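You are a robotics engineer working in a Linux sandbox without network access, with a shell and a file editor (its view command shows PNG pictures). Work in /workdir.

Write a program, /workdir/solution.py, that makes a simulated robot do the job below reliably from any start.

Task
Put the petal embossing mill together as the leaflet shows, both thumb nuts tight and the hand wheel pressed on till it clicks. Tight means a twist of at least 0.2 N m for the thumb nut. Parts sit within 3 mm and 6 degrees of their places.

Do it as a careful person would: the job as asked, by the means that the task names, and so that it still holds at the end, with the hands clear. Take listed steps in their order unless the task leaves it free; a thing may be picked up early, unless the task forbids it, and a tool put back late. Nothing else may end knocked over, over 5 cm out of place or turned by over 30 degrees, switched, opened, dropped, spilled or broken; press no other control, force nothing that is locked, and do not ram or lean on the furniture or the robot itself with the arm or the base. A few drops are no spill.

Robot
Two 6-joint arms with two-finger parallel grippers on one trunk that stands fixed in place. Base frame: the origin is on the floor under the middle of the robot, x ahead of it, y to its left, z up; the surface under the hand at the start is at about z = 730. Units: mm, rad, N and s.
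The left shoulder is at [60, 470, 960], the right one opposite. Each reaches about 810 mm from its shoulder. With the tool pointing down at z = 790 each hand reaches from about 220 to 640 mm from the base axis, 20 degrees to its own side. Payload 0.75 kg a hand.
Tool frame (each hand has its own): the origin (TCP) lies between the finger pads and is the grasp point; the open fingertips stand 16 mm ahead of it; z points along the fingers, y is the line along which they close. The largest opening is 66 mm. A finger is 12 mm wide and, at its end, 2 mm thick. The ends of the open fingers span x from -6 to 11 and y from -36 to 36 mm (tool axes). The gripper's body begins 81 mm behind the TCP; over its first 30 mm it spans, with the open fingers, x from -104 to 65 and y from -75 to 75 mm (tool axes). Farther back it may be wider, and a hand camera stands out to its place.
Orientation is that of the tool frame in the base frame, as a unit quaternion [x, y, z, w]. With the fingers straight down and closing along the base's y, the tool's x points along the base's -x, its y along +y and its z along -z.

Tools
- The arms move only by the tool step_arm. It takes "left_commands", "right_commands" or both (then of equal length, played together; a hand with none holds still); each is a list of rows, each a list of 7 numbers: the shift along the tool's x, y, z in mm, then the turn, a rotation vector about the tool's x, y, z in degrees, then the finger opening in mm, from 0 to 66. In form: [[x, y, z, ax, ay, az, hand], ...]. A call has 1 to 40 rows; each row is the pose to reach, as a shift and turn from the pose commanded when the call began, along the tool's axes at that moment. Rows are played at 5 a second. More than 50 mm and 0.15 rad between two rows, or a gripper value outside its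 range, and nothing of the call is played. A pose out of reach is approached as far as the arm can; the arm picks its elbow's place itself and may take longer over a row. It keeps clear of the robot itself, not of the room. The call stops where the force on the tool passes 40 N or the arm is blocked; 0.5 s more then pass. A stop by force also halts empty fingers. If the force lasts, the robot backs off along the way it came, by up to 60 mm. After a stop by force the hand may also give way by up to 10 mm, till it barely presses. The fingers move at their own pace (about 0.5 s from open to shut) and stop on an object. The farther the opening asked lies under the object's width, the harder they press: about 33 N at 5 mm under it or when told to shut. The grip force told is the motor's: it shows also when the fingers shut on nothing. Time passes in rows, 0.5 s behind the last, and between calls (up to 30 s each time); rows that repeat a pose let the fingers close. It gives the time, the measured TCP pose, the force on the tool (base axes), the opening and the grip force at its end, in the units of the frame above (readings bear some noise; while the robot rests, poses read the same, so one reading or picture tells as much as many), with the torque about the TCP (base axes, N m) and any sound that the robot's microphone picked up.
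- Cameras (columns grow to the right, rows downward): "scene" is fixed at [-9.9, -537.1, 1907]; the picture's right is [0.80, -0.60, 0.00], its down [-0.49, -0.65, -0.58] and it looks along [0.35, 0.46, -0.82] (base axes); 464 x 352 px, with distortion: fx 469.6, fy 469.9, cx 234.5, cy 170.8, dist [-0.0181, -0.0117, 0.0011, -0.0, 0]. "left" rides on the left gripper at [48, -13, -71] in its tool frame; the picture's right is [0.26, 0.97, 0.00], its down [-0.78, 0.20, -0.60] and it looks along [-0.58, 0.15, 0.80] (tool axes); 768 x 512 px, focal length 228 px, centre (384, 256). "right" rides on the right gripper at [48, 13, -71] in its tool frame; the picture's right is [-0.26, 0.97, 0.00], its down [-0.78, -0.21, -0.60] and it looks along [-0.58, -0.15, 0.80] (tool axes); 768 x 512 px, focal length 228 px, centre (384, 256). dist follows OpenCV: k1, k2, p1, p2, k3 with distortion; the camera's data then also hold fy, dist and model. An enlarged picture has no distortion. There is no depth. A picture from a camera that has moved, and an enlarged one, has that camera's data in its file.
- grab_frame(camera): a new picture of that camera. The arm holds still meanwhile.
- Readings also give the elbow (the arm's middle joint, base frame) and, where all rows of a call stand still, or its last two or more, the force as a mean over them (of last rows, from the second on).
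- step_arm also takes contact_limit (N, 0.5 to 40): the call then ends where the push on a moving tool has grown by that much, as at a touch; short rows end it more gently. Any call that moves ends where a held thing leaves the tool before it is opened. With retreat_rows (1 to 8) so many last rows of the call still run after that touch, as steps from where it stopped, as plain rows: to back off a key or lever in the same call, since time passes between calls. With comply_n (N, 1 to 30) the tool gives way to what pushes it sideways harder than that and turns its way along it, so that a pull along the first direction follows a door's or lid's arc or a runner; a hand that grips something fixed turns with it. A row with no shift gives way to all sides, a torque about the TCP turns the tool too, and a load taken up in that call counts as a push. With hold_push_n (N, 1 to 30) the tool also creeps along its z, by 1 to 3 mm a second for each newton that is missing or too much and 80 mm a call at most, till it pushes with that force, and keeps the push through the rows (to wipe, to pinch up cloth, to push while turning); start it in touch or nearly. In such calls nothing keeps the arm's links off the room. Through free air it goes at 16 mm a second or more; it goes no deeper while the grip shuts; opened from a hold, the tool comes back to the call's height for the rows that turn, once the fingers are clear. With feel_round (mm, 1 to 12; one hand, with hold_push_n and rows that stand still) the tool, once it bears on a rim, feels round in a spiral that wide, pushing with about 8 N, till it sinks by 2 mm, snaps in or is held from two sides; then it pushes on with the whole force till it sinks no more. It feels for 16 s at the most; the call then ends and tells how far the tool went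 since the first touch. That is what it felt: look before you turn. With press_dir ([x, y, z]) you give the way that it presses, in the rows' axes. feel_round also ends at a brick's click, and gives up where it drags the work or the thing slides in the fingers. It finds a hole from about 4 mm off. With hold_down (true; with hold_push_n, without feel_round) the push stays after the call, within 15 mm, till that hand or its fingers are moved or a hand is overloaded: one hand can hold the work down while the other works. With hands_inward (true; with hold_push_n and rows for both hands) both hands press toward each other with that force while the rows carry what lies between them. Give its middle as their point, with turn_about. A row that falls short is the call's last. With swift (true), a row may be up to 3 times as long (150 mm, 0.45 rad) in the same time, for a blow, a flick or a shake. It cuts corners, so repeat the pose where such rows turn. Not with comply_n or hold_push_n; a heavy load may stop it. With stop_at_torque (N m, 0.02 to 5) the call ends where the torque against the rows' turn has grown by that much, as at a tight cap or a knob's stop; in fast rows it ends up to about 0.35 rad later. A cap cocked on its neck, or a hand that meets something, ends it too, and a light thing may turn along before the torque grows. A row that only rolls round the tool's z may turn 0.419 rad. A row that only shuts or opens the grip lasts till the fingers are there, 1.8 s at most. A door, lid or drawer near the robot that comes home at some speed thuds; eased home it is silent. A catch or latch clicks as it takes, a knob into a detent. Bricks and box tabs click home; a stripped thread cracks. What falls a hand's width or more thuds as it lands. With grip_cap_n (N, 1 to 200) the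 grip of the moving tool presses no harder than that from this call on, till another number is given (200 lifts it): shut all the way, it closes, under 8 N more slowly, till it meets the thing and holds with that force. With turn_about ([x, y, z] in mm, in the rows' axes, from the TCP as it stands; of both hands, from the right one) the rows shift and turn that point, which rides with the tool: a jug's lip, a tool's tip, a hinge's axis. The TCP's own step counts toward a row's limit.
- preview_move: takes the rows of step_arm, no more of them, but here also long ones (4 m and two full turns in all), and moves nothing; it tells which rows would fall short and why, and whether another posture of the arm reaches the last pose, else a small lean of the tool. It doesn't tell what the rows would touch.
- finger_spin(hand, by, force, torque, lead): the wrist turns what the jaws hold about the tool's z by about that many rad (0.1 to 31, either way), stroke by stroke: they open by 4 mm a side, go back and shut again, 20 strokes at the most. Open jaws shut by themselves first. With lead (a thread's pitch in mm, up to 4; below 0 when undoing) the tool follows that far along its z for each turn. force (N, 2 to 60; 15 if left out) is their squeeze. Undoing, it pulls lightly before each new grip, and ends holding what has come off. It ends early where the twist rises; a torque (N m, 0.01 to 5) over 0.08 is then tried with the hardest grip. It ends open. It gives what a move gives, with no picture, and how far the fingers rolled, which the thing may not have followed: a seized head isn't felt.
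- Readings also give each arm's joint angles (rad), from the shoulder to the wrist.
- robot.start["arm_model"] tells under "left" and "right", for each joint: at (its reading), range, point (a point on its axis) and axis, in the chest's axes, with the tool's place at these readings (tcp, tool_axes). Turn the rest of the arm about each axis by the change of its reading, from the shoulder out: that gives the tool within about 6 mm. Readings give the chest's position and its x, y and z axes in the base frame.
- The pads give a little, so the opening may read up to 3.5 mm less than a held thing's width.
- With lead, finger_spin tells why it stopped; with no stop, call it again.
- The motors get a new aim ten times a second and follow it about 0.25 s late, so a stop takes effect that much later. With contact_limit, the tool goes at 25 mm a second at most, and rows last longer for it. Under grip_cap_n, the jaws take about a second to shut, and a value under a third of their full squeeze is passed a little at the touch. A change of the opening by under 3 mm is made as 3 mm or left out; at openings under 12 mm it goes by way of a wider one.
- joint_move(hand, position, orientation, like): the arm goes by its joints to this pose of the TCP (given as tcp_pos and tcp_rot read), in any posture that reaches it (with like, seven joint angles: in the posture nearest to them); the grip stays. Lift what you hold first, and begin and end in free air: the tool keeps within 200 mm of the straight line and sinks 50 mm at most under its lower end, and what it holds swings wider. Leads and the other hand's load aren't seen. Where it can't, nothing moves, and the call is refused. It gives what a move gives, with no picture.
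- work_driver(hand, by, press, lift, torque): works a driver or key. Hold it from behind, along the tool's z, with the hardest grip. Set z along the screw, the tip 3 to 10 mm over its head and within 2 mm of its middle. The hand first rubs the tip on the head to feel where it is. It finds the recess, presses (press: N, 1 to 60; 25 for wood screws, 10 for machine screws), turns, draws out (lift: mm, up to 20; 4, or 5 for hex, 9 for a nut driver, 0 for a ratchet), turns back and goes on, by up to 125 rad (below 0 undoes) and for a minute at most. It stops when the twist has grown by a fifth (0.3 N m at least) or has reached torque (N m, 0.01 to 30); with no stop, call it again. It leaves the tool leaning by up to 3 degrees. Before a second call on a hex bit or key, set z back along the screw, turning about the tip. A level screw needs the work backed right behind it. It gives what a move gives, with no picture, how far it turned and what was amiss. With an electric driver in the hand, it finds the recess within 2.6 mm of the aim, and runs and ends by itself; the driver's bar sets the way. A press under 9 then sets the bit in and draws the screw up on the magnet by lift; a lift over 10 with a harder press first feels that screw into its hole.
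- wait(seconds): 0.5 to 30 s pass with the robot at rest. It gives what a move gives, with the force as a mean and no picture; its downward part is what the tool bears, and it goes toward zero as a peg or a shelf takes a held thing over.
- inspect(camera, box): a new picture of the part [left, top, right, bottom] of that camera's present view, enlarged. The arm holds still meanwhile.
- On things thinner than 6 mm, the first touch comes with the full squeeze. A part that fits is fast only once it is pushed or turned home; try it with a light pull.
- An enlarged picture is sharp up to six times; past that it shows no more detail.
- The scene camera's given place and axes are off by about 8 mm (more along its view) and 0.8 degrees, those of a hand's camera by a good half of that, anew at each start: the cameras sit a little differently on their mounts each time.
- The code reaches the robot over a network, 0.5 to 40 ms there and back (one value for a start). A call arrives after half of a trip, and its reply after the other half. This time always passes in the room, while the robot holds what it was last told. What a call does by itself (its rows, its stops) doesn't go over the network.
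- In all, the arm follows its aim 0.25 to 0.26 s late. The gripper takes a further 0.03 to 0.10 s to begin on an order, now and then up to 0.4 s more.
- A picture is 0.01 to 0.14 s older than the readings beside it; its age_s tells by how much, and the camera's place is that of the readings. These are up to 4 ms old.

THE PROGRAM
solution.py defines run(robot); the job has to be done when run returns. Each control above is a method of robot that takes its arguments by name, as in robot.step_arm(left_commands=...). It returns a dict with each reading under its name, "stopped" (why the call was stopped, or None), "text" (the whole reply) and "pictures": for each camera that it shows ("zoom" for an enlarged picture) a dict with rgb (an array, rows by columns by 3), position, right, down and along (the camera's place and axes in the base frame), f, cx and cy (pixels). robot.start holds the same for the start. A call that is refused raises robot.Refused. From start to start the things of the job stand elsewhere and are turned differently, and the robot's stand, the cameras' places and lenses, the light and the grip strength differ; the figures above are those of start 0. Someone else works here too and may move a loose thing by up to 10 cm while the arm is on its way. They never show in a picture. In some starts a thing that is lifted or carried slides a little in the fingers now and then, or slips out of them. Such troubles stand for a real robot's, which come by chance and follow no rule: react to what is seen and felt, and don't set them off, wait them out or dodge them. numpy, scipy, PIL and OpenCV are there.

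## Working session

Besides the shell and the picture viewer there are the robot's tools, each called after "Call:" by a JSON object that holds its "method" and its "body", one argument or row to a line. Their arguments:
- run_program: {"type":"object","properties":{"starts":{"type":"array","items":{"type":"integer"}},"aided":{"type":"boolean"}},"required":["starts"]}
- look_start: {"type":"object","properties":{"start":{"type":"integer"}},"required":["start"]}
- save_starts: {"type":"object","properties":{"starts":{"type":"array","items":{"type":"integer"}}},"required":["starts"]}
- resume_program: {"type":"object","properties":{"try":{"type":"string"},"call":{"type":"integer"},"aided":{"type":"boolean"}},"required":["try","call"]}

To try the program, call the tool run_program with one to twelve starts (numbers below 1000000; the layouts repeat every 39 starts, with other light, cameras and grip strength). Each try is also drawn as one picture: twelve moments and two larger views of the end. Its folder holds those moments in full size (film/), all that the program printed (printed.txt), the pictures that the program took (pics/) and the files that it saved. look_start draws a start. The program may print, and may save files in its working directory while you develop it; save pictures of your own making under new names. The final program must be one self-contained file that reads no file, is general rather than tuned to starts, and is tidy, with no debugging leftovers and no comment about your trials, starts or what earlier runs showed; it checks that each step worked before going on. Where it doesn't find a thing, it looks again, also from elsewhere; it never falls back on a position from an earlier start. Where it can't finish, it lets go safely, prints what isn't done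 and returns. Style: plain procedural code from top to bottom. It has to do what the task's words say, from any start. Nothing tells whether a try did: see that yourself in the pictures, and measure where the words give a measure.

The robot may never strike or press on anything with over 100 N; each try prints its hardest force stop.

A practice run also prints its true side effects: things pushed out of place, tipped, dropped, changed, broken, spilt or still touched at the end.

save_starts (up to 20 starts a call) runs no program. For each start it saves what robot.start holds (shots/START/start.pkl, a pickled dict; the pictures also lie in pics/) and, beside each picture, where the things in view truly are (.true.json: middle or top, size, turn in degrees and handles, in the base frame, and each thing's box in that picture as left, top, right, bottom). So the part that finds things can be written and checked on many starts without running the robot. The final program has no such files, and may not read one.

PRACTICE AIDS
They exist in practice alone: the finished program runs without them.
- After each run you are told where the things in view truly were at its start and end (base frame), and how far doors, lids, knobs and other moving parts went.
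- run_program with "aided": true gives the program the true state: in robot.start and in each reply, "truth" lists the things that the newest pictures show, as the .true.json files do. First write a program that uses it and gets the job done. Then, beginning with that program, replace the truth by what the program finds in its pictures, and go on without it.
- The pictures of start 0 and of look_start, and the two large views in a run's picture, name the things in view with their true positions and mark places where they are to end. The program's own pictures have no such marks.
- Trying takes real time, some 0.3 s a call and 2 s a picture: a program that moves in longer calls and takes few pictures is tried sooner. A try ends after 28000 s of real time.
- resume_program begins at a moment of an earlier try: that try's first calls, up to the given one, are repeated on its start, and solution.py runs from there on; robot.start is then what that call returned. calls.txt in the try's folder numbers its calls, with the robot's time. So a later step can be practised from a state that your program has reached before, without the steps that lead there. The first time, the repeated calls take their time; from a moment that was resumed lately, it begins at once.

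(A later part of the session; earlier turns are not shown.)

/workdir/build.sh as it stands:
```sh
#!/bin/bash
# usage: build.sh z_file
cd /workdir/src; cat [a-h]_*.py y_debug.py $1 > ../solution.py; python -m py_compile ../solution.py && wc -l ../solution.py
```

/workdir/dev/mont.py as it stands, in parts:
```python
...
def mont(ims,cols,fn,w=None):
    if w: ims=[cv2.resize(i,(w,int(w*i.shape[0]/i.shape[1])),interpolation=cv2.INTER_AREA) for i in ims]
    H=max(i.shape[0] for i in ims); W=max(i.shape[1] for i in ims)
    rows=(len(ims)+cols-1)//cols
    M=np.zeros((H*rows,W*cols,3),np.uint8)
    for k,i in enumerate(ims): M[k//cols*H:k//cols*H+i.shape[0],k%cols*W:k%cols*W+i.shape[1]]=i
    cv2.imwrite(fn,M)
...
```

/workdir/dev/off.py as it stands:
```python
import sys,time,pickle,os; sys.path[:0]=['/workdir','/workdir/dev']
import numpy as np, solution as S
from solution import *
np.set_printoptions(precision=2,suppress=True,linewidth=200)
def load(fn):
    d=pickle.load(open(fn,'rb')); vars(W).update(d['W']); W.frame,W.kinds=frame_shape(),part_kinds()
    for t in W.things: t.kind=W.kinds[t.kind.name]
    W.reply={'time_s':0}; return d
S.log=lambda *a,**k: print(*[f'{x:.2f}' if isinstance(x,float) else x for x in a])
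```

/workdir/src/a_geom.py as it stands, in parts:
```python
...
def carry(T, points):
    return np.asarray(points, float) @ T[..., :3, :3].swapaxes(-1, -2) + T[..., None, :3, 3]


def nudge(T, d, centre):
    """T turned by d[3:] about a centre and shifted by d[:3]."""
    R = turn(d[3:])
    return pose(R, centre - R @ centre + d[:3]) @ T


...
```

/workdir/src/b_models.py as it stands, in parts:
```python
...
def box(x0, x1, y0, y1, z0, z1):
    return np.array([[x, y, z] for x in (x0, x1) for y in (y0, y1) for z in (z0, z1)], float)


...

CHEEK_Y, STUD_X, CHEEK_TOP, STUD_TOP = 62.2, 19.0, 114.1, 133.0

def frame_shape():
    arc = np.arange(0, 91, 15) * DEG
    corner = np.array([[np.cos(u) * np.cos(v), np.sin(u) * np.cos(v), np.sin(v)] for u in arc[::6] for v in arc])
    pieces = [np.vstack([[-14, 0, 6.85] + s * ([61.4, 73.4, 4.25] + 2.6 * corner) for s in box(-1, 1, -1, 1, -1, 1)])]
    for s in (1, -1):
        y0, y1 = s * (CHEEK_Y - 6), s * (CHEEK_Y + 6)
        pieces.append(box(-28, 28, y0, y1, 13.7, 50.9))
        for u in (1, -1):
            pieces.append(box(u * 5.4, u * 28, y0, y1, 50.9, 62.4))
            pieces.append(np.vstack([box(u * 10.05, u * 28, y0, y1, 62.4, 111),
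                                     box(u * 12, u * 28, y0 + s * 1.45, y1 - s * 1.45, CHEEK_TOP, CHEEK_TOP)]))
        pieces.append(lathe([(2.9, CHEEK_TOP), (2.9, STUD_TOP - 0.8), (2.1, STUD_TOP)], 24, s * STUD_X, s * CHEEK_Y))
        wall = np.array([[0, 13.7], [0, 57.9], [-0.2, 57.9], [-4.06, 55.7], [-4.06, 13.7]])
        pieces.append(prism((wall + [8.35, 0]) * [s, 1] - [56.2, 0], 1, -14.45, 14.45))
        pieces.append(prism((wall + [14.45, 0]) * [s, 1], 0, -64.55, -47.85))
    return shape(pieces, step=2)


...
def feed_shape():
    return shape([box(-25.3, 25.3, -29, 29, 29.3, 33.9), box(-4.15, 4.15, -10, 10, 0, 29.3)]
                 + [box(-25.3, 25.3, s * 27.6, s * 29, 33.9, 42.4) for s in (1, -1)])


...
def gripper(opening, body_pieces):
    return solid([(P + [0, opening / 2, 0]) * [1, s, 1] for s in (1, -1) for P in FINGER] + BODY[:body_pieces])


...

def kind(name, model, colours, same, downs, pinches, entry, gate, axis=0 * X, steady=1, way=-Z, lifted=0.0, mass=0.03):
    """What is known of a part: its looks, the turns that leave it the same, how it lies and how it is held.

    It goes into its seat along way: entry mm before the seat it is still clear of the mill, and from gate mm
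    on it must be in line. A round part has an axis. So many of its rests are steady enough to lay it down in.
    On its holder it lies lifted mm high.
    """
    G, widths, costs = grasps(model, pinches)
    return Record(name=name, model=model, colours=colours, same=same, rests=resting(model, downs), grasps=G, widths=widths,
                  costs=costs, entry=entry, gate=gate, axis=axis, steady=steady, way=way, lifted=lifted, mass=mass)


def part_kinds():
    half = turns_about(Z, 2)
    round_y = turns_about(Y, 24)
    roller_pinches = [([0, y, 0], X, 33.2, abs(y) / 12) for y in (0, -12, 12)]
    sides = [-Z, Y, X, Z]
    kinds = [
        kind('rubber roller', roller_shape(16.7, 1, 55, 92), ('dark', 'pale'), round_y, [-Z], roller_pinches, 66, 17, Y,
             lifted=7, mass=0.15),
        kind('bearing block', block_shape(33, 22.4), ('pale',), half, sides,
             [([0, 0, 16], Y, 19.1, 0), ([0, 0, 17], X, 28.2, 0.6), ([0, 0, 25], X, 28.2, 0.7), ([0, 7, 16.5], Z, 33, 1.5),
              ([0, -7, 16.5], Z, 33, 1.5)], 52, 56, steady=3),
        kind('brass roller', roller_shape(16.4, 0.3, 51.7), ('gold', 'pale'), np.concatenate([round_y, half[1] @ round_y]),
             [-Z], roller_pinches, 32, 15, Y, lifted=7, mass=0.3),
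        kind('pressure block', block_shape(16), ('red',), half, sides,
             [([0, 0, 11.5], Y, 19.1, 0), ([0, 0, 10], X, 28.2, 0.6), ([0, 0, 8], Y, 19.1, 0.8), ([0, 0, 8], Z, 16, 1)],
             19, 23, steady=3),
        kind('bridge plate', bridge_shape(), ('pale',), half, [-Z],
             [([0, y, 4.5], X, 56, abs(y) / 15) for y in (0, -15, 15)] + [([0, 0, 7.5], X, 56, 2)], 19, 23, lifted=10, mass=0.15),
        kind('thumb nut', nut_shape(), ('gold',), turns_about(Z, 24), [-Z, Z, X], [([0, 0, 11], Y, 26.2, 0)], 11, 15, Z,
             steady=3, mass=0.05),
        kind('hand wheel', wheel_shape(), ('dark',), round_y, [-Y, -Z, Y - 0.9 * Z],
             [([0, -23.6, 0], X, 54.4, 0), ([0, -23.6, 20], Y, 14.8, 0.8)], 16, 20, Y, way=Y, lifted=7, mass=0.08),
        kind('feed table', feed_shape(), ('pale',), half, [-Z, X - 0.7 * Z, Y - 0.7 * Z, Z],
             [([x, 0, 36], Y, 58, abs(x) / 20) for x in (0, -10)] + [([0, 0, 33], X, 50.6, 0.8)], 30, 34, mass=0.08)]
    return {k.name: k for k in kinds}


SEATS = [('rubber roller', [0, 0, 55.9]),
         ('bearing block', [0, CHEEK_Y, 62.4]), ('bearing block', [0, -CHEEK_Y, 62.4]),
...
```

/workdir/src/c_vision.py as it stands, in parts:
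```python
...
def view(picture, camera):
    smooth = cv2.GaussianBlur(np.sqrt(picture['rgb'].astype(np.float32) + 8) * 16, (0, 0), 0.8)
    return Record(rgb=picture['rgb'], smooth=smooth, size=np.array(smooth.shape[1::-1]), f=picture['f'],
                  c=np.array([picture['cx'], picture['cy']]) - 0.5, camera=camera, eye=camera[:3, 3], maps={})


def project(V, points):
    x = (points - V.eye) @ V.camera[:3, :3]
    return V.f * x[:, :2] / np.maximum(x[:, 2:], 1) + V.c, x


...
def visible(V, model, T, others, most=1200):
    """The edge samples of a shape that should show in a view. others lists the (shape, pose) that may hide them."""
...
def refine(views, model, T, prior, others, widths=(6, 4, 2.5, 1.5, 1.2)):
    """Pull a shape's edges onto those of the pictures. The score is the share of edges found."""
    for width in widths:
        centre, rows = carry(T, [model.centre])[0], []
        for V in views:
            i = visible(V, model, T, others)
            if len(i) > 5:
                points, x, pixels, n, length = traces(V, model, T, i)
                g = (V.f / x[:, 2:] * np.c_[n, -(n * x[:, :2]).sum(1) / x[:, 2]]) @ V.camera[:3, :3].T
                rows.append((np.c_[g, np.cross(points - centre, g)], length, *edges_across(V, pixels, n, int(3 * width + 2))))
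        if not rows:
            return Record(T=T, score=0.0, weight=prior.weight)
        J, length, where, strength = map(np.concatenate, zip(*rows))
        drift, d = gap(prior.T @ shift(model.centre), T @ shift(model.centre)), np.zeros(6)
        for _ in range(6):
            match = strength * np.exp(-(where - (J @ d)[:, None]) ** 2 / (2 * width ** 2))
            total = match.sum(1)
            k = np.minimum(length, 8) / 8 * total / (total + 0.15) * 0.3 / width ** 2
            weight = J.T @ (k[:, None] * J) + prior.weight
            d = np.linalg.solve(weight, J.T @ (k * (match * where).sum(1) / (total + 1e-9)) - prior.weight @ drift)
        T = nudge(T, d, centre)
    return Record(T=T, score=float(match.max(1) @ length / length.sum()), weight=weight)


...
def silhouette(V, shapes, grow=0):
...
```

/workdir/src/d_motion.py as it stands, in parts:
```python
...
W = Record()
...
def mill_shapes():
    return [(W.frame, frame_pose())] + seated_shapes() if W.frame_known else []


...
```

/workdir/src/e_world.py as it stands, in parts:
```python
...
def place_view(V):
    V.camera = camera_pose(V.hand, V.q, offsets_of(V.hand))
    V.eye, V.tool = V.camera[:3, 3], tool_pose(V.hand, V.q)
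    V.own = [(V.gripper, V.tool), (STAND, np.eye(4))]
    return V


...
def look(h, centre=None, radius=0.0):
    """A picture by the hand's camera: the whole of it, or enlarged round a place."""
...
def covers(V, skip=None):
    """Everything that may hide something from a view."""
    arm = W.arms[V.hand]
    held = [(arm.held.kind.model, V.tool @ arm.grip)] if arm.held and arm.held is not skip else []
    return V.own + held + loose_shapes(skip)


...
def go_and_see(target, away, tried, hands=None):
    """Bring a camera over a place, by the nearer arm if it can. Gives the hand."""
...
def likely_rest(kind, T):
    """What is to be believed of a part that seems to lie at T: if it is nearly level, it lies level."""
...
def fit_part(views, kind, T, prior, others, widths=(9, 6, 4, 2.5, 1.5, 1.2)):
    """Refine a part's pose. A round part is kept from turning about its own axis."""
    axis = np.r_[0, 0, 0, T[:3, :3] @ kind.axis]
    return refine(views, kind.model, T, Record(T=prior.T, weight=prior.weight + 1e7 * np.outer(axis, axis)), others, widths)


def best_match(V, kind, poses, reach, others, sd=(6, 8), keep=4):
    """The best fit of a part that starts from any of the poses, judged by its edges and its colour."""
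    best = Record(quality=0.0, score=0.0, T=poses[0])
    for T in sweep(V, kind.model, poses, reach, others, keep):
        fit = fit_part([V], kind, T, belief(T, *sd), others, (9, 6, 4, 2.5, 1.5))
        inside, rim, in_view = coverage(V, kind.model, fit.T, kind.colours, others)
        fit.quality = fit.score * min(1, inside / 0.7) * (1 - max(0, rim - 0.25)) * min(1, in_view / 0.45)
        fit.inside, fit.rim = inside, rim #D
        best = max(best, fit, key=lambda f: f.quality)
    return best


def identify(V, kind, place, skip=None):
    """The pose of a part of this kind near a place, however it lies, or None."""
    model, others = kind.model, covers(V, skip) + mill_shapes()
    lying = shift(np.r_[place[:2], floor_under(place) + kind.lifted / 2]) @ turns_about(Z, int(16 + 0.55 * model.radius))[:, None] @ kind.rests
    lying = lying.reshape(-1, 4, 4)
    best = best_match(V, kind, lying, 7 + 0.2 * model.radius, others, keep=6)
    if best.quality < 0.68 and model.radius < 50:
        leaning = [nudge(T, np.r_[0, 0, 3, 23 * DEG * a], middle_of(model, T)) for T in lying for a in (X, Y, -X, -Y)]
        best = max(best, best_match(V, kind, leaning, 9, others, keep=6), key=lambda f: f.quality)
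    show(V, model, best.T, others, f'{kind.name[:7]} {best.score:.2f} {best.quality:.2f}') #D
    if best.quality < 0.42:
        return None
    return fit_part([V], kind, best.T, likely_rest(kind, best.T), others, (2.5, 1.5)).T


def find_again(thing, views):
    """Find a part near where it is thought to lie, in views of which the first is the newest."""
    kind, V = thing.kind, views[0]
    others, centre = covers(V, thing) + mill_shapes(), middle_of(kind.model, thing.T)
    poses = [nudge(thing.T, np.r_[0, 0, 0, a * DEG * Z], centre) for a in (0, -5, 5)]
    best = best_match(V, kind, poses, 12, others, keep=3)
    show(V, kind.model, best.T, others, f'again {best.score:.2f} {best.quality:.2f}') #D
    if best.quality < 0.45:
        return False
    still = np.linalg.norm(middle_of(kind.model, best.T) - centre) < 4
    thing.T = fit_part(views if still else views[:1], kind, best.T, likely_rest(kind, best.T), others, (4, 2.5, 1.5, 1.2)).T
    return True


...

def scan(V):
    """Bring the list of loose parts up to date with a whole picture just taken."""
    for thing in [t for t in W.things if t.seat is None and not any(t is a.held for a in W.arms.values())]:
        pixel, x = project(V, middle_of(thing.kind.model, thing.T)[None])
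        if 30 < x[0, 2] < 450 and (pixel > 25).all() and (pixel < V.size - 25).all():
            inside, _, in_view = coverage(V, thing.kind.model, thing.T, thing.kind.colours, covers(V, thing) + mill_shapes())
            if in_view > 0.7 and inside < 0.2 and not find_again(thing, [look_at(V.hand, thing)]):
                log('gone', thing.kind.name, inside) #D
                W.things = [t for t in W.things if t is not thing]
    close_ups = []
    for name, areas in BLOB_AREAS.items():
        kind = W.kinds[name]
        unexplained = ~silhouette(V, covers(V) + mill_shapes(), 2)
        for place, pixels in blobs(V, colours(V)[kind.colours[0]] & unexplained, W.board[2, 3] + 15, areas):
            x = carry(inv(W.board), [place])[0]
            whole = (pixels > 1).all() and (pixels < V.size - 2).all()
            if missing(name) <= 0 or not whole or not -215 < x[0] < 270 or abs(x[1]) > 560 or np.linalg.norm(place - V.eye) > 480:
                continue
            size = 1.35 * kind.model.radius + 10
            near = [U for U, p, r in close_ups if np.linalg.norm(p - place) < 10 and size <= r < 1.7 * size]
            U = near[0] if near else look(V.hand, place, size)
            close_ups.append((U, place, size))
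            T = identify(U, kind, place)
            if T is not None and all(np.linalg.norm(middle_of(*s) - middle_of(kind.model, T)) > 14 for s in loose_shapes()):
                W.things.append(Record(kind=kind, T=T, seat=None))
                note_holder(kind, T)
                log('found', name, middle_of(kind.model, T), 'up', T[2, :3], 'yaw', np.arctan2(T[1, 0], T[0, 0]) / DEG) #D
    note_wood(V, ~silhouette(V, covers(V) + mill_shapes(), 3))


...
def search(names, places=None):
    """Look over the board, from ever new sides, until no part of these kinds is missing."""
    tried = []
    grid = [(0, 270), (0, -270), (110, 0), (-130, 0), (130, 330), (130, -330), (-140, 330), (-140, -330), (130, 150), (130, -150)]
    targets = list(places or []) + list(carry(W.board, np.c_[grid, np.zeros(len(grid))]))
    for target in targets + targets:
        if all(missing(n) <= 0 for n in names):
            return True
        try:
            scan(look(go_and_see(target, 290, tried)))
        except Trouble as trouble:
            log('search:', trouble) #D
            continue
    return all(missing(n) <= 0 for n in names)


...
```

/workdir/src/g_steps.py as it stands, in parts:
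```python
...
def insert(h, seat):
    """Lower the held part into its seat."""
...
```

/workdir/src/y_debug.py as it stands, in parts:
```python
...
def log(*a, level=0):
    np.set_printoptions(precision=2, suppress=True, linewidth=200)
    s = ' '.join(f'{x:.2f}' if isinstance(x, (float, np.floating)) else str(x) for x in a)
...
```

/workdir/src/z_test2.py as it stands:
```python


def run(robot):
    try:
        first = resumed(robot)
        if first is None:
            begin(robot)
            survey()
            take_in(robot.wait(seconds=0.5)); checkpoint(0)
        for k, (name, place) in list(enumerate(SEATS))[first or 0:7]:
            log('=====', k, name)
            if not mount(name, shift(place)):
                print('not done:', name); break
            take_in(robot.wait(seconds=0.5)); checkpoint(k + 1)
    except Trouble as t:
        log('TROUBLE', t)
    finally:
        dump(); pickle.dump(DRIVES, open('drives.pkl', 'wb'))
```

View /workdir/start0/pics/000_scene.png

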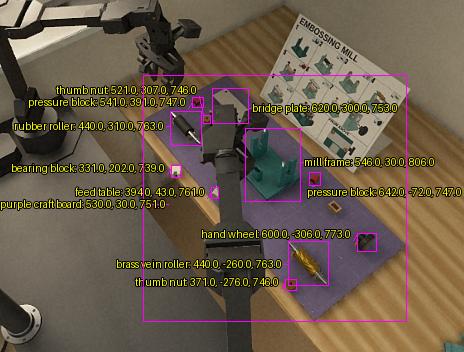

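View /workdir/runs/010_start7/film.png

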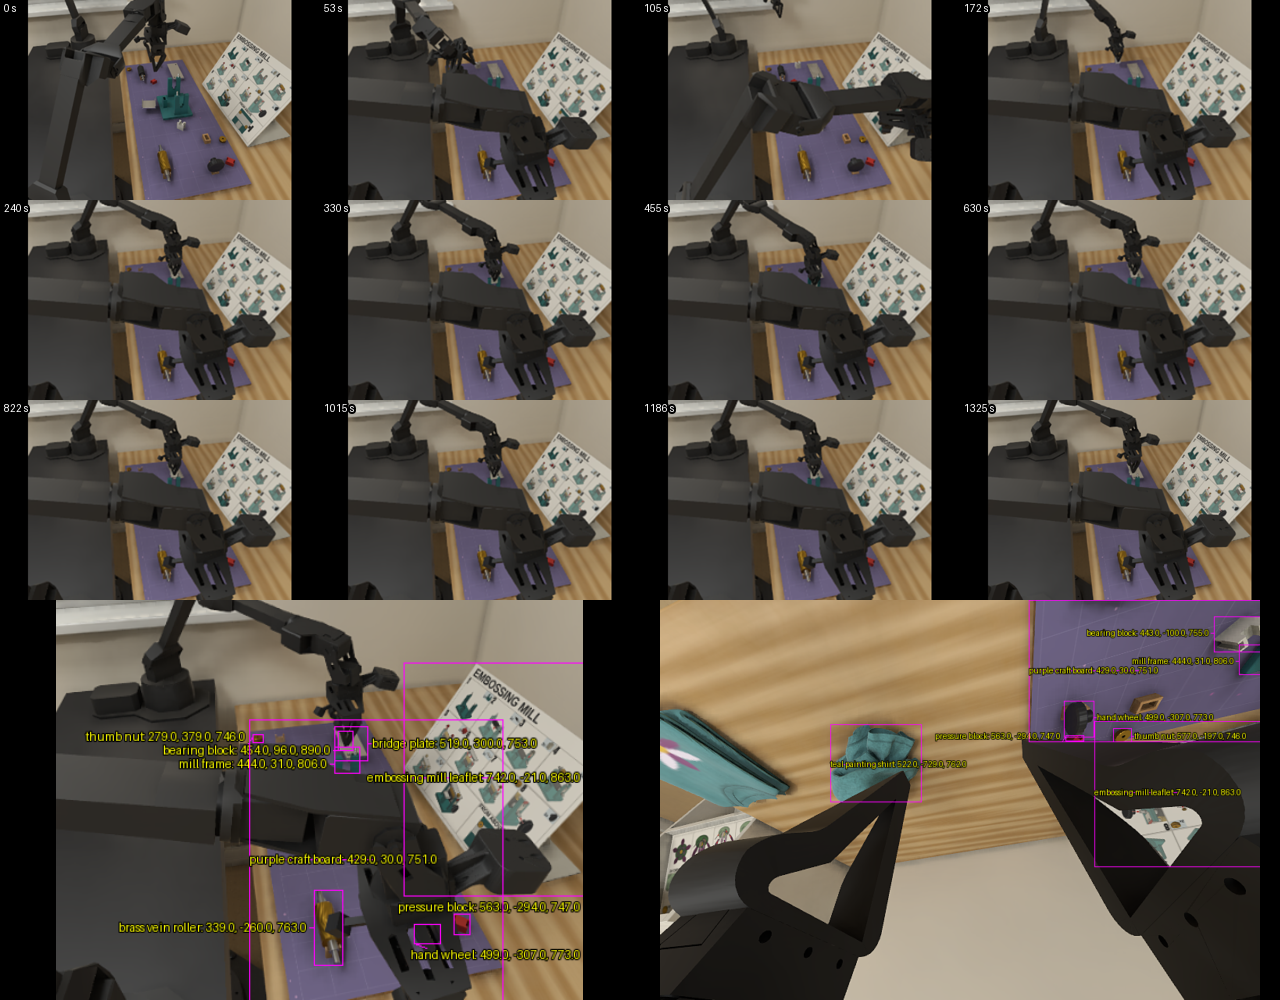

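```bash
cd /workdir; grep -n "bearing\|pushed\|seat" runs/010_start7/log.txt | grep -v show | head -40; ls runs/010_start7/film; cat dev/dims.py | head -60
```

```text
25:[  55.4    80] found bearing block [ 443.8  -100.9   754.34] up [-0.01 -0.01  1.  ] yaw 134.47
28:[  61.7    90] found bearing block [441.23 379.58 755.45] up [-0.  0.  1.] yaw -172.13
46:[ 116.1   157] direct rubber roller ('left', np.float64(0.5135765536788478)) seat [0.28 0.4 ]
85:[ 152.1   215]  pushed 16.57 of 17 left [ 0.33  0.4  -0.55] [-0.5   0.35  0.08]
90:[ 155.9   223]  seat rubber roller 0.77 [-0.56 -0.07  0.46] [0.43 0.   0.13]
92:[ 157.3   224] ===== 1 bearing block
93:[ 157.3   224] direct bearing block ('left', np.float64(0.5021800654121812)) seat [0.43  inf]
130:[ 188.9   278]  pushed 8.47 of 56 left [ -1.14   1.19 -47.57] [-0.13 -0.41 -0.1 ]
157:[ 208.9   317]  pushed 54.13 of 56 left [ 0.24  0.45 -1.85] [-0.02 -0.61 -0.17]
183:[ 229.0   353]  pushed 53.82 of 56 left [-0.12  0.53 -2.22] [ 0.16 -0.52 -0.41]
202:[ 241.9   376]  pushed 8.75 of 56 left [  0.22  -0.13 -47.13] [ 0.05 -0.28  0.34]
229:[ 261.9   417]  pushed 53.69 of 56 left [ 0.12  0.78 -2.33] [-0.14 -0.29 -0.16]
230:[ 266.4   425] TROUBLE the bearing block does not go in
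266:[ 291.9   473]  pushed 53.77 of 56 left [ 0.2   0.38 -2.18] [-0.78 -0.17 -1.4 ]
283:[ 301.2   492]  pushed 8.63 of 56 left [ -0.91   0.98 -47.56] [-0.01 -0.28  0.21]
309:[ 319.5   528]  pushed 53.73 of 56 left [-0.52  0.63 -2.06] [-0.24 -0.7  -0.2 ]
333:[ 336.0   562]  pushed 53.93 of 56 left [ 0.45  0.6  -1.93] [-0.03 -0.42 -0.24]
359:[ 356.1   604]  pushed 53.98 of 56 left [ 0.23  0.68 -2.11] [-0.05 -0.26 -0.21]
360:[ 360.6   614] TROUBLE the bearing block does not go in
392:[ 379.8   653]  pushed 49.81 of 56 left [-0.02 -0.08 -6.12] [-0.94 -0.65 -1.36]
418:[ 399.7   690]  pushed 54.10 of 56 left [ 0.3   0.76 -2.23] [-0.8  -0.27 -1.23]
443:[ 418.1   725]  pushed 53.89 of 56 left [ 0.24  0.65 -2.08] [-0.21 -0.57 -0.28]
468:[ 437.1   763]  pushed 50.05 of 56 left [ 0.1   0.04 -5.95] [-0.86 -0.42 -1.38]
493:[ 455.2   801]  pushed 53.94 of 56 left [ 0.09  0.59 -2.17] [-0.35 -0.35 -0.3 ]
494:[ 459.8   809] TROUBLE the bearing block does not go in
526:[ 478.2   846]  pushed 53.99 of 56 left [ 0.03  0.97 -1.91] [-1.07 -0.26 -1.2 ]
542:[ 485.9   864]  pushed 8.25 of 56 left [  0.86   0.84 -47.65] [-0.04 -0.11  0.07]
572:[ 511.0   916]  pushed 53.74 of 56 left [ 0.13  0.24 -2.2 ] [-0.81 -0.5  -1.36]
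599:[ 532.9   966]  pushed 53.78 of 56 left [ 0.08  0.34 -2.  ] [-0.14 -0.3   0.03]
625:[ 552.9  1009]  pushed 54.10 of 56 left [-0.53  0.89 -1.97] [-0.04 -0.51 -0.15]
626:[ 557.4  1018] TROUBLE the bearing block does not go in
659:[ 577.5  1064]  pushed 53.75 of 56 left [ 0.27  0.84 -1.85] [-0.03 -0.48  0.09]
675:[ 585.1  1082]  pushed 8.75 of 56 left [ -0.39   0.53 -47.1 ] [ 0.14 -0.06 -0.05]
703:[ 606.7  1130]  pushed 53.73 of 56 left [ 0.05  0.47 -1.95] [-0.01 -0.9  -0.07]
729:[ 626.7  1175]  pushed 53.91 of 56 left [-0.25  0.59 -1.96] [ 0.02 -0.72 -0.03]
755:[ 646.7  1220]  pushed 53.90 of 56 left [-0.05  0.51 -1.81] [-0.1  -0.85 -0.16]
756:[ 651.2  1230] TROUBLE the bearing block does not go in
792:[ 676.5  1284]  pushed 53.69 of 56 left [-0.    0.75 -2.23] [ 0.1  -0.31  0.08]
819:[ 698.3  1331]  pushed 53.95 of 56 left [-0.2   0.67 -1.81] [-0.1  -0.28 -0.34]
846:[ 720.2  1382]  pushed 54.10 of 56 left [-0.11  0.8  -1.62] [-0.29 -0.58 -0.21]
00_0s.png
01_53s.png
02_105s.png
03_172s.png
04_240s.png
05_330s.png
06_455s.png
07_630s.png
08_822s.png
09_1015s.png
10_1186s.png
11_1325s.png
import sys; sys.path.insert(0,'dev')
from fit import *; from mont import *
from scipy.spatial import cKDTree
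def fitdims(fn,p,free,Vs,Ts,iters=(4,3,2,1.5,1.2,1.0),others=None,quiet=False):
    p=dict(p); Ts=list(Ts); p0=dict(p)
    for sg in iters:
        M=fn(p); dP=[]
        for k in free:
            q=dict(p); q[k]+=0.05; N=fn(q)
            ft=lambda m:np.c_[m['at'],3*(m['n1']+m['n2'])]
            dist,j=cKDTree(ft(N)).query(ft(M)); d=N['at'][j]-M['at']; d-=(d*M['tan']).sum(1)[:,None]*M['tan']
            d[np.linalg.norm(d,axis=1)>0.16]=0
            dP.append(d/0.05)
        dP=np.array(dP); nf=len(free); Js=[];S=[];Es=[];Ls=[];cs=[]
        for v,(V,T) in enumerate(zip(Vs,Ts)):
            i=seen(V,M,T,others[v] if others else ()); x,uv,n,L=lines(V,M,T,i); c=x.mean(0); cs.append(c)
            s,e=profiles(V,uv,n,int(3*sg+2)); j=jac(V,x,n,c); J=np.zeros((len(i),nf+6*len(Vs)))
            J[:,nf+6*v:nf+6*v+6]=j; J[:,:nf]=np.einsum('kij,ij->ik',dP[:,i],j[:,:3]@T[:3,:3])
            Js.append(J);S.append(s);Es.append(e);Ls.append(L)
        J,s,e,L=map(np.concatenate,(Js,S,Es,Ls)); d=np.zeros(J.shape[1])
        P=np.diag(np.r_[np.full(nf,1.),np.tile([.01]*3+[100]*3,len(Vs))])
        for _ in range(8):
            r=s-(J@d)[:,None]; w=e*np.exp(-r*r/(2*sg*sg)); W=w.sum(1)
            t=(w*s).sum(1)/(W+1e-9); k=np.minimum(L,8)/8*W/(W+0.15)/sg**2*0.3
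            H=J.T@(k[:,None]*J)+P; d=np.linalg.solve(H,J.T@(k*t))
        for a,kk in enumerate(free): p[kk]+=d[a]
        Ts=[bump(T,d[nf+6*v:nf+6*v+6],cs[v]) for v,T in enumerate(Ts)]
    sd=np.sqrt(np.diag(np.linalg.inv(H)))
    if not quiet: print(' '.join(f'{k}={p[k]:.2f}({sd[a]:.2f})' for a,k in enumerate(free)),'score',round(float((w.max(1)*L).sum()/L.sum()),2))
    return p,Ts
def prism(poly,axis,a,b):
    poly=np.array(poly,float)
    return np.vstack([np.insert(poly,axis,v,axis=1) for v in (a,b)])
def frame(p):
    g=type('o',(),p)
    P=[rounded(g.bx0,g.bx1,-76,76,0,g.zb,g.br)]
    for s in (1,-1):
        y0,y1=s*g.yi,s*g.yo
        P.append(box(-g.w,g.w,y0,y1,g.zb,g.z1))
        for u in (1,-1):
            P.append(prism([[u*g.w,g.z1],[u*g.s1,g.z1],[u*g.s1,g.z2-g.c1z],[u*(g.s1+g.c1x),g.z2],[u*g.w,g.z2]],1,y0,y1))
            P.append(np.vstack([box(u*g.s2,u*g.w,y0,y1,g.z2,g.zt-g.cz),box(u*(g.s2+g.cx),u*g.w,y0+s*g.cy,y1-s*g.cy,g.zt,g.zt)]))
        P.append(lathe([(g.rs,g.zt),(g.rs,g.zs-0.8),(g.rs-0.8,g.zs)],24,s*g.xs,s*(g.yi+g.yo)/2))
    c=(g.kx0+g.kx1)/2; a=(g.kx1-g.kx0)/2
    for u in (1,-1):
        P.append(prism([[c+u*a,g.zb],[c+u*a,g.kz],[c+u*(a-g.kr),g.kz],[c+u*(a-g.kt),g.kz-g.kd],[c+u*(a-g.kt),g.zb]],1,-g.ky,g.ky))
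        a2=g.ky
        P.append(prism([[u*a2,g.zb],[u*a2,g.kz],[u*(a2-g.kr),g.kz],[u*(a2-g.kt),g.kz-g.kd],[u*(a2-g.kt),g.zb]],0,g.kx0,g.kx1))
    return shape(P)
PF=dict(bx0=-78,bx1=50,zb=14,br=3,yi=57,yo=69,w=28.3,z1=51.6,s1=5.5,z2=63.6,c1z=3,c1x=2,s2=10.2,zt=115.6,cz=3,cx=2,cy=1.5,rs=3,zs=135,xs=19.3,kx0=-65.3,kx1=-48.4,ky=14.6,kt=4,kr=1.5,kd=3,kz=58.6)
def big(V,M,T,b,k=3,others=()):
    W2=dict(V); W2['rgb']=cv2.resize(V['rgb'][b[1]:b[3],b[0]:b[2]],None,fx=k,fy=k,interpolation=cv2.INTER_CUBIC); W2['im']=W2['rgb']; W2['f']=V['f']*k; W2['c']=(V['c']-b[:2]+.5)*k-.5
    return draw(W2,M,T,others)
def tcperr(V,T,W,h):
    Tt=W@inv(T)@inv(MOUNT[h]); Tr=V['C']@inv(MOUNT[h]); E=inv(Tr)@Tt
    return 'base',(Tt[:3,3]-Tr[:3,3]).round(1),'tool',E[:3,3].round(1),Rot.from_matrix(E[:3,:3]).as_rotvec(degrees=True).round(1)
def ns(p): return type('o',(),p)
def flanges(g):
    return [prism([[s*g.hy,0],[s*g.hy,g.h],[s*g.gy,g.h],[s*g.gy,g.fz],[s*(g.gy+g.fy),0]],0,u*g.cx,u*g.hx) for s in (1,-1) for u in (1,-1)]
def bearing(p):
```

```bash
cd /workdir; grep -B1 "found" runs/010_start12/log.txt | grep -v "^--" | cut -c1-150; python - <<'E'
import sys; sys.path.insert(0,'dev')
from mont import *
import re
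L=open('runs/010_start12/log.txt').read().split('\n')
ids=[int(re.search(r'show (\d+)',L[i-1])[1]) for i,l in enumerate(L) if ' found ' in l and ('feed' in l or 'bearing' in l)]
print(ids)
mont([cv2.imread(f'runs/010_start12/show_{i:03d}.jpg') for i in ids],3,'/tmp/m.jpg',w=420)
E
```

```text
[  55.2    76]   show 6 v13 feed ta 0.78 0.78
[  55.2    76] found feed table [621.09 249.58 761.3 ] up [-0.08 -0.69  0.72] yaw 83.71
[  55.2    78]   show 7 v14 pressur 0.87 0.87
[  55.2    78] found pressure block [291.74  33.71 745.43] up [-0. -0.  1.] yaw -141.16
[  55.2    80]   show 8 v15 bearing 0.83 0.83
[  55.2    80] found bearing block [272.93 -70.52 751.78] up [-0.02 -0.    1.  ] yaw 70.50
[  55.2    82]   show 9 v16 bearing 0.44 0.44
[  55.2    82] found bearing block [604.94 211.68 742.61] up [-0.76  0.65 -0.01] yaw -1.79
[  61.8    89]   show 10 v18 rubber  0.74 0.74
[  61.8    89] found rubber roller [288.23 363.3  763.37] up [-0.09  0.01  1.  ] yaw 0.15
[  61.8    94]   show 12 v20 bridge  0.80 0.80
[  61.8    94] found bridge plate [469.78 352.84 753.02] up [ 0.02 -0.    1.  ] yaw 0.43
[  71.7   105]   show 13 v22 hand wh 0.72 0.72
[  71.7   105] found hand wheel [ 450.93 -252.99  778.74] up [-0.07  0.03  1.  ] yaw 0.47
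[  71.7   106]   show 14 v23 brass r 0.83 0.83
[  71.7   106] found brass roller [ 293.22 -209.26  763.95] up [-0.09  0.    1.  ] yaw 0.32
[  71.7   108]   show 15 v24 thumb n 0.82 0.82
[  71.7   108] found thumb nut [417.27 -46.31 748.84] up [-0.    0.01  1.  ] yaw -45.00
[  79.2   117]   show 16 v26 thumb n 0.78 0.78
[  79.2   117] found thumb nut [217.94 182.3  748.83] up [0.01 0.   1.  ] yaw 105.00
[  79.2   119]   show 17 v27 pressur 0.91 0.91
[  79.2   119] found pressure block [258.79  89.08 745.78] up [-0.  0.  1.] yaw -62.28
[6, 8, 9]
```

View /tmp/m.jpg

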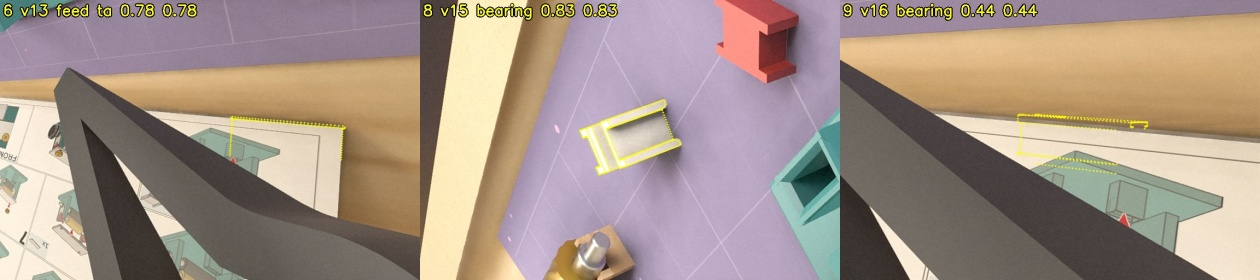

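```bash
cd /workdir; python - <<'E'
import re
def sub(fn,a,b,n=1):
    s=open(fn).read(); assert s.count(a)>=1,(fn,a); 
    if n==1: assert s.count(a)==1,(fn,a,s.count(a))
    open(fn,'w').write(s.replace(a,b))
f='src/b_models.py'
sub(f,"62.2, 19.0, 114.1, 133.0","62.1, 19.0, 116.1, 135.0")
sub(f,"[-14, 0, 6.85] + s * ([61.4, 73.4, 4.25]","[-14, 0, 7.85] + s * ([61.4, 73.4, 5.25]")
sub(f,"y0, y1, 13.7, 50.9))","y0, y1, 15.7, 52.9))")
sub(f,"y0, y1, 50.9, 62.4))","y0, y1, 52.9, 64.4))")
sub(f,"y0, y1, 62.4, 111),","y0, y1, 64.4, 113),")
sub(f,"[[0, 13.7], [0, 57.9], [-0.2, 57.9], [-4.06, 55.7], [-4.06, 13.7]]","[[0, 15.7], [0, 59.9], [-0.2, 59.9], [-4.06, 57.7], [-4.06, 15.7]]")
sub(f,"box(-25.3, 25.3, -29, 29, 29.3, 33.9), box(-4.15, 4.15, -10, 10, 0, 29.3)]","box(-25.3, 25.3, -29, 29, 30.9, 35.5), box(-4.15, 4.15, -10, 10, 0, 30.9)]")
sub(f,"s * 29, 33.9, 42.4)","s * 29, 35.5, 44)")
sub(f,"[([x, 0, 36], Y, 58, abs(x) / 20) for x in (0, -10)] + [([0, 0, 33], X, 50.6, 0.8)], 30, 34","[([x, 0, 37.5], Y, 58, abs(x) / 20) for x in (0, -10)] + [([0, 0, 34.5], X, 50.6, 0.8)], 31, 35")
s=open(f).read(); i=s.index("SEATS = [")
s=s[:i]+"""SEATS = [('rubber roller', [0, 0, 57.9]),
         ('bearing block', [0, CHEEK_Y, 66.4]), ('bearing block', [0, -CHEEK_Y, 66.4]),
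         ('brass roller', [0, 0, 93.8]),
         ('pressure block', [0, CHEEK_Y, 99.4]), ('pressure block', [0, -CHEEK_Y, 99.4]),
         ('bridge plate', [0, 0, CHEEK_TOP]),
         ('thumb nut', [STUD_X, CHEEK_Y, CHEEK_TOP + 8]), ('thumb nut', [-STUD_X, -CHEEK_Y, CHEEK_TOP + 8]),
         ('hand wheel', [0, -77, 57.9]),
         ('feed table', [-56.2, 0, 29.0])]
"""
open(f,'w').write(s)
sub(f,"axis=0 * X, steady=1, way=-Z, lifted=0.0, mass=0.03):","axis=0 * X, steady=1, way=-Z, lifted=0.0, mass=0.03,\n         twin=None):")
sub(f,"    On its holder it lies lifted mm high.\n","    On its holder it lies lifted mm high. Turned end over end about the point twin, it looks almost the same.\n")
sub(f,"lifted=lifted, mass=mass)","lifted=lifted, mass=mass,\n                  twins=[] if twin is None else [nudge(np.eye(4), np.r_[0, 0, 0, np.pi * X], np.array(twin))])")
sub(f,"lifted=7, mass=0.15),\n        kind('bearing","lifted=7, mass=0.15, twin=[0, 0, 0]),\n        kind('bearing")
sub(f,"52, 56, steady=3),","50, 53, steady=3, twin=[0, 0, 16.5]),")
sub(f,"             19, 23, steady=3),","             17, 20, steady=3, twin=[0, 0, 8]),")
sub(f,"roller_pinches, 32, 15, Y","roller_pinches, 30, 15, Y")
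f='src/c_vision.py'
sub(f,'''The score is the share of edges found."""''','''The score is the share of edges found;
    the evidence also grows with their number.
    """''')
sub(f,"return Record(T=T, score=0.0, weight=prior.weight)","return Record(T=T, score=0.0, evidence=0.0, weight=prior.weight)")
sub(f,"score=float(match.max(1) @ length / length.sum()), weight=weight)","score=match.max(1) @ length / length.sum(), evidence=(match.max(1) - 0.4) @ length, weight=weight)")
f='src/e_world.py'
sub(f,"* (1 - max(0, rim - 0.25)) * min(1, in_view / 0.45)\n        fit.inside, fit.rim = inside, rim #D","* (1 - max(0, rim - 0.25)) * min(1, in_view / 0.45)\n        fit.in_view = in_view")
sub(f,"best = Record(quality=0.0, score=0.0, T=poses[0])","best = Record(quality=0.0, score=0.0, in_view=0.0, T=poses[0])")
sub(f,'''def identify(V, kind, place, skip=None):
    """The pose of a part of this kind near a place, however it lies, or None."""
    model, others = kind.model, covers(V, skip) + mill_shapes()''','''def settle(views, kind, T, others):
    """The exact pose of a loose part that lies at about T, or end over end from that."""
    fits = [fit_part(views, kind, U, likely_rest(kind, U), others, (4, 2.5, 1.5, 1.2)) for U in [T] + [T @ twin for twin in kind.twins]]
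    log('   settle', [round(f.evidence) for f in fits], [round(f.score, 2) for f in fits]) #D
    return max(fits, key=lambda f: f.evidence).T


def identify(V, kind, place, lenient):
    """The pose of a part of this kind near a place, however it lies, or None."""
    model, others = kind.model, covers(V) + mill_shapes()''')
sub(f,'''    if best.quality < 0.42:
        return None
    return fit_part([V], kind, best.T, likely_rest(kind, best.T), others, (2.5, 1.5)).T''','''    if best.quality < (0.45 if lenient else 0.58) or best.in_view < (0.5 if lenient else 0.9):
        return None
    return settle([V], kind, best.T, others)''')
sub(f,"thing.T = fit_part(views if still else views[:1], kind, best.T, likely_rest(kind, best.T), others, (4, 2.5, 1.5, 1.2)).T","thing.T = settle(views if still else views[:1], kind, best.T, others)")
sub(f,'''def scan(V):
    """Bring the list of loose parts up to date with a whole picture just taken."""''','''def scan(V, lenient=False):
    """Bring the list of loose parts up to date with a whole picture just taken. Only if lenient do half hidden ones count."""''')
sub(f,"    close_ups = []\n","    close_ups, by_hand = [], silhouette(V, V.own[:1], 5)\n")
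sub(f,"whole = (pixels > 1).all() and (pixels < V.size - 2).all()","whole = (pixels > 1).all() and (pixels < V.size - 2).all() and not by_hand[pixels[:, 1], pixels[:, 0]].any()")
sub(f,"not -215 < x[0] < 270 or","not -215 < x[0] < 215 + 60 * lenient or")
sub(f,"T = identify(U, kind, place)","T = identify(U, kind, place, lenient)")
sub(f,"    for target in targets + targets:","    for k, target in enumerate(targets + targets):")
sub(f,"scan(look(go_and_see(target, 290, tried)))","scan(look(go_and_see(target, 290, tried)), k >= len(targets))")
E
./build.sh z_test2.py; cat > /tmp/t.py <<'E'
import sys; sys.path.insert(0,'/workdir/dev')
from off import *
import json,glob
run='010_start9'
d=load(f'/workdir/runs/{run}/state_0.pkl'); 
d2=pickle.load(open(f'/workdir/runs/{run}/state.pkl','rb'))
print(sorted(glob.glob(f'/workdir/runs/{run}/pics/*.png'))[:20])
print([ (k['n'],k['hand'],k['t']) for k in d2['kept'][:16]])
E
python /tmp/t.py
```

```text
1688 ../solution.py
['/workdir/runs/010_start9/pics/000_left.png', '/workdir/runs/010_start9/pics/000_right.png', '/workdir/runs/010_start9/pics/000_scene.png', '/workdir/runs/010_start9/pics/006_right.png', '/workdir/runs/010_start9/pics/007_zoom.png', '/workdir/runs/010_start9/pics/010_right.png', '/workdir/runs/010_start9/pics/011_zoom.png', '/workdir/runs/010_start9/pics/015_right.png', '/workdir/runs/010_start9/pics/016_zoom.png', '/workdir/runs/010_start9/pics/022_left.png', '/workdir/runs/010_start9/pics/023_zoom.png', '/workdir/runs/010_start9/pics/026_left.png', '/workdir/runs/010_start9/pics/027_zoom.png', '/workdir/runs/010_start9/pics/031_left.png', '/workdir/runs/010_start9/pics/032_zoom.png', '/workdir/runs/010_start9/pics/033_zoom.png', '/workdir/runs/010_start9/pics/034_zoom.png', '/workdir/runs/010_start9/pics/035_zoom.png',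 '/workdir/runs/010_start9/pics/036_zoom.png', '/workdir/runs/010_start9/pics/037_zoom.png']
[(0, 'left', 3.4), (1, 'right', 9.3), (2, 'right', 9.3), (3, 'right', 15.5), (4, 'right', 15.5), (5, 'right', 26.6), (6, 'right', 26.6), (7, 'left', 43.1), (8, 'left', 43.1), (9, 'left', 49.3), (10, 'left', 49.3), (11, 'left', 60.1), (12, 'left', 60.1), (13, 'left', 60.1), (14, 'left', 60.1), (15, 'left', 60.1)]
```

```bash
cd /workdir; cat >> dev/off.py <<'E'
import glob,json
S.show=lambda *a,**k: None
def getview(run,n,kept=None):
    """Rebuild view n of a run (sets W.state to that of the time)."""
    kept=kept or pickle.load(open(f'/workdir/runs/{run}/state.pkl','rb'))['kept']
    fs=[f for f in sorted(glob.glob(f'/workdir/runs/{run}/pics/*.png'),key=lambda f:int(os.path.basename(f).split('_')[0])) if not os.path.basename(f).startswith('000')]
    k=kept[n]; off=len(kept)-len(fs)
    f=fs[n-off] if n>=off else f'/workdir/runs/{run}/pics/000_{k["hand"]}.png'
    j=json.load(open(f[:-3]+'json')); assert abs(j['f']-k['f'])<1,(f,j['f'],k['f'])
    j['rgb']=cv2.imread(f)[:,:,::-1].copy()
    V=view(j,np.eye(4)); V.hand,V.tint,V.q,V.gripper,V.n=k['hand'],k['tint'],k['q'],gripper(k['opening'],1),n
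    W.state=k['state'].copy(); return place_view(V)
def overlay(V,items,others=(),g=0.75):
    im=(255*(V.rgb[:,:,::-1]/255.)**g).astype(np.uint8).copy()
    for (m,U),col in zip(items,[(0,255,255),(255,0,255),(0,255,0),(0,0,255),(255,255,0)]*3):
        oth=list(others)+[o for o in items if o[1] is not U]
        for p in project(V,carry(U,m.at[visible(V,m,U,oth,900)]))[0]: cv2.circle(im,tuple(np.round(p*16).astype(int)),12,col,-1,cv2.LINE_AA,4)
    return im
E
cat > /tmp/t.py <<'E'
import sys; sys.path.insert(0,'/workdir/dev')
from off import *
run='010_start9'
d=load(f'/workdir/runs/{run}/state_0.pkl')
th=[t for t in W.things if t.kind.name=='rubber roller'][0]
for n in (13,35,36):
    V=getview(run,n); o=covers(V,th)
    b=best_match(V,th.kind,[th.T],12,o); print(n,b.quality,b.in_view)
    T=settle([V],th.kind,b.T,o); print(T[:3,1])
E
python /tmp/t.py
```

```text
13 0.7202512945940471 0.9591171540324083
   settle [295, 373] [np.float64(0.68), np.float64(0.72)]
[ 0.01  1.   -0.01]
35 0.48819633124443235 0.9999369800857071
   settle [32, 26] [np.float64(0.43), np.float64(0.42)]
[ 0.07 -1.    0.  ]
36 0.7178568188527708 0.9999377993406731
   settle [316, 392] [np.float64(0.68), np.float64(0.74)]
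[ 0.01  1.   -0.01]
```

```bash
cd /workdir; cat > dev/ed.py <<'E'
def sub(fn,a,b,n=1):
    fn='/workdir/src/'+fn
    s=open(fn).read(); assert s.count(a)>=1,(fn,a)
    if n==1: assert s.count(a)==1,(fn,a,s.count(a))
    open(fn,'w').write(s.replace(a,b))
def replace_def(fn,name,text):
    import re
    fn='/workdir/src/'+fn
    s=open(fn).read(); m=re.search(r'^def '+name+r'\(.*?(?=\n\n\n|\n*\Z)',s,re.S|re.M); assert m,(fn,name)
    open(fn,'w').write(s[:m.start()]+text.strip('\n')+s[m.end():])
E
python - <<'E'
import sys; sys.path.insert(0,'/workdir/dev')
from ed import *
sub('e_world.py',"return max(fits, key=lambda f: f.evidence).T","return max(fits, key=lambda f: f.evidence + 12 * (f is fits[0])).T")
E
./build.sh z_test2.py
```

```text
1688 ../solution.py
```

Call:
{"method": "run_program", "body": {
  "starts": [0,7,12]
}}

```text
start 0: the program ran to its end; ended at 442 s after 278 calls; force stops 6, the hardest at 40 N; side effects: mill upper is still touched; picture: runs/013_start0/film.png
truly, at the start (base frame, mm): rubber roller middle [440.0, 310.0, 763.0], turned 104.0 degrees; brass vein roller middle [440.0, -260.0, 763.0], turned -170.0 degrees; bearing block middle [331.0, 202.0, 739.0], turned -74.0 degrees; pressure block middle [541.0, 391.0, 747.0], turned -86.0 degrees; bearing block middle [381.0, -34.0, 755.0], turned 42.0 degrees; pressure block middle [642.0, -72.0, 747.0], turned 106.0 degrees; bridge plate middle [620.0, 300.0, 753.0], turned -90.0 degrees; feed table middle [394.0, 43.0, 761.0], turned -158.0 degrees; thumb nut middle [521.0, 307.0, 746.0], turned 137.0 degrees; thumb nut middle [371.0, -276.0, 746.0], turned -31.0 degrees; hand wheel middle [600.0, -306.0, 773.0], turned 90.0 degrees; mill frame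 middle [546.0, 30.0, 806.0], turned -90.0 degrees; purple craft board middle [530.0, 30.0, 751.0], turned -90.0 degrees
truly, at the end (base frame, mm): rubber roller middle [560.0, 20.0, 797.0], turned 0.0 degrees; brass vein roller middle [561.0, 31.0, 874.0], turned 0.0 degrees; bearing block middle [560.0, 92.0, 822.0], turned 90.0 degrees; pressure block middle [541.0, 391.0, 747.0], turned -86.0 degrees; bearing block middle [560.0, -32.0, 822.0], turned -90.0 degrees; pressure block middle [642.0, -72.0, 747.0], turned 106.0 degrees; bridge plate middle [620.0, 300.0, 753.0], turned -90.0 degrees; feed table middle [394.0, 43.0, 761.0], turned -158.0 degrees; thumb nut middle [521.0, 307.0, 746.0], turned 137.0 degrees; thumb nut middle [371.0, -276.0, 746.0], turned -31.0 degrees; hand wheel middle [600.0, -306.0, 773.0], turned 90.0 degrees; mill frame middle [546.0, 30.0, 806.0], turned -90.0 degrees; purple craft board middle [530.0, 30.0, 751.0], turned -90.0 degrees; embossing mill leaflet middle [841.0, 93.0, 863.0], turned -87.0 degrees
not done: brass roller

start 7: the program ran to its end; ended at 418 s after 341 calls; force stops 0; side effects: mill bridge is still touched; picture: runs/013_start7/film.png
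truly, at the start (base frame, mm): rubber roller middle [340.0, 310.0, 763.0], turned 124.0 degrees; brass vein roller middle [340.0, -260.0, 763.0], turned -173.0 degrees; bearing block middle [441.0, 380.0, 755.0], turned -82.0 degrees; pressure block middle [392.0, 235.0, 747.0], turned -61.0 degrees; bearing block middle [444.0, -100.0, 755.0], turned 45.0 degrees; pressure block middle [564.0, -294.0, 747.0], turned -130.0 degrees; bridge plate middle [520.0, 300.0, 753.0], turned -90.0 degrees; feed table middle [336.0, 34.0, 761.0], turned -9.0 degrees; thumb nut middle [280.0, 379.0, 746.0], turned 40.0 degrees; thumb nut middle [578.0, -197.0, 746.0], turned 38.0 degrees; hand wheel middle [500.0, -306.0, 773.0], turned 90.0 degrees; mill frame middle [446.0, 30.0, 806.0], turned -90.0 degrees; purple craft board middle [430.0, 30.0, 751.0], turned -90.0 degrees; embossing mill leaflet middle [742.0, -21.0, 863.0], turned -86.0 degrees
truly, at the end (base frame, mm): rubber roller middle [460.0, 21.0, 797.0], turned 0.0 degrees; brass vein roller middle [460.0, 31.0, 833.0], turned 0.0 degrees; bearing block middle [460.0, 92.0, 822.0], turned -90.0 degrees; pressure block middle [460.0, 92.0, 846.0], turned -90.0 degrees; pressure block middle [460.0, -32.0, 846.0], turned -90.0 degrees; bridge plate middle [461.0, 29.0, 896.0], turned -90.0 degrees; feed table middle [336.0, 34.0, 761.0], turned -9.0 degrees; thumb nut middle [280.0, 379.0, 746.0], turned 40.0 degrees; thumb nut middle [578.0, -197.0, 746.0], turned 38.0 degrees; hand wheel middle [500.0, -306.0, 773.0], turned 90.0 degrees; mill frame middle [446.0, 30.0, 806.0], turned -90.0 degrees; purple craft board middle [430.0, 30.0, 751.0], turned -90.0 degrees; embossing mill leaflet middle [742.0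, -21.0, 863.0], turned -86.0 degrees; teal painting shirt middle [522.0, -729.0, 762.0], its own corners (two of the hem, then the upper outer ends) [[601.0, -725.0, 731.0], [529.0, -733.0, 731.0], [473.0, -631.0, 731.0], [577.0, -806.0, 731.0]], the middle of its top edge [438.0, -707.0, 735.0], 20% lying open
not done: bridge plate

start 12: the program ran to its end; ended at 311 s after 254 calls; force stops 0; side effects: mill pad1 is still touched; picture: runs/013_start12/film.png
truly, at the start (base frame, mm): rubber roller middle [290.0, 361.0, 763.0], turned 113.0 degrees; brass vein roller middle [290.0, -210.0, 763.0], turned 172.0 degrees; bearing block middle [337.0, 389.0, 755.0], turned -23.0 degrees; pressure block middle [259.0, 88.0, 747.0], turned 27.0 degrees; bearing block middle [273.0, -67.0, 755.0], turned 160.0 degrees; pressure block middle [291.0, 33.0, 747.0], turned 128.0 degrees; bridge plate middle [470.0, 350.0, 753.0], turned -90.0 degrees; feed table middle [371.0, -251.0, 761.0], turned -162.0 degrees; thumb nut middle [416.0, -47.0, 746.0], turned 151.0 degrees; thumb nut middle [216.0, 182.0, 746.0], turned 155.0 degrees; hand wheel middle [450.0, -256.0, 773.0], turned 90.0 degrees; mill frame middle [396.0, 80.0, 806.0], turned -90.0 degrees; purple craft board middle [380.0, 80.0, 751.0], turned -90.0 degrees; embossing mill leaflet middle [689.0, 57.0, 863.0], turned -94.0 degrees
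truly, at the end (base frame, mm): rubber roller middle [410.0, 71.0, 797.0], turned 171.0 degrees; brass vein roller middle [409.0, 81.0, 833.0], turned 0.0 degrees; bearing block middle [410.0, 143.0, 822.0], turned -90.0 degrees; pressure block middle [410.0, 142.0, 846.0], turned 90.0 degrees; bearing block middle [410.0, 18.0, 822.0], turned -90.0 degrees; pressure block middle [319.0, -31.0, 780.0], turned 158.0 degrees; bridge plate middle [470.0, 350.0, 753.0], turned -90.0 degrees; feed table middle [371.0, -251.0, 761.0], turned -162.0 degrees; thumb nut middle [216.0, 182.0, 746.0], turned 155.0 degrees; hand wheel middle [450.0, -256.0, 773.0], turned 90.0 degrees; purple craft board middle [380.0, 80.0, 751.0], turned -90.0 degrees; mill frame middle [396.0, 80.0, 806.0], turned -90.0 degrees; teal painting shirt middle [472.0, -679.0, 762.0], its own corners (two of the hem, then the upper outer ends) [[551.0, -674.0, 731.0], [479.0, -683.0, 731.0], [423.0, -581.0, 731.0], [527.0, -756.0, 731.0]], the middle of its top edge [388.0, -657.0, 735.0], 20% lying open; embossing mill leaflet middle [689.0, 57.0, 863.0], turned -94.0 degrees
not done: pressure block
```

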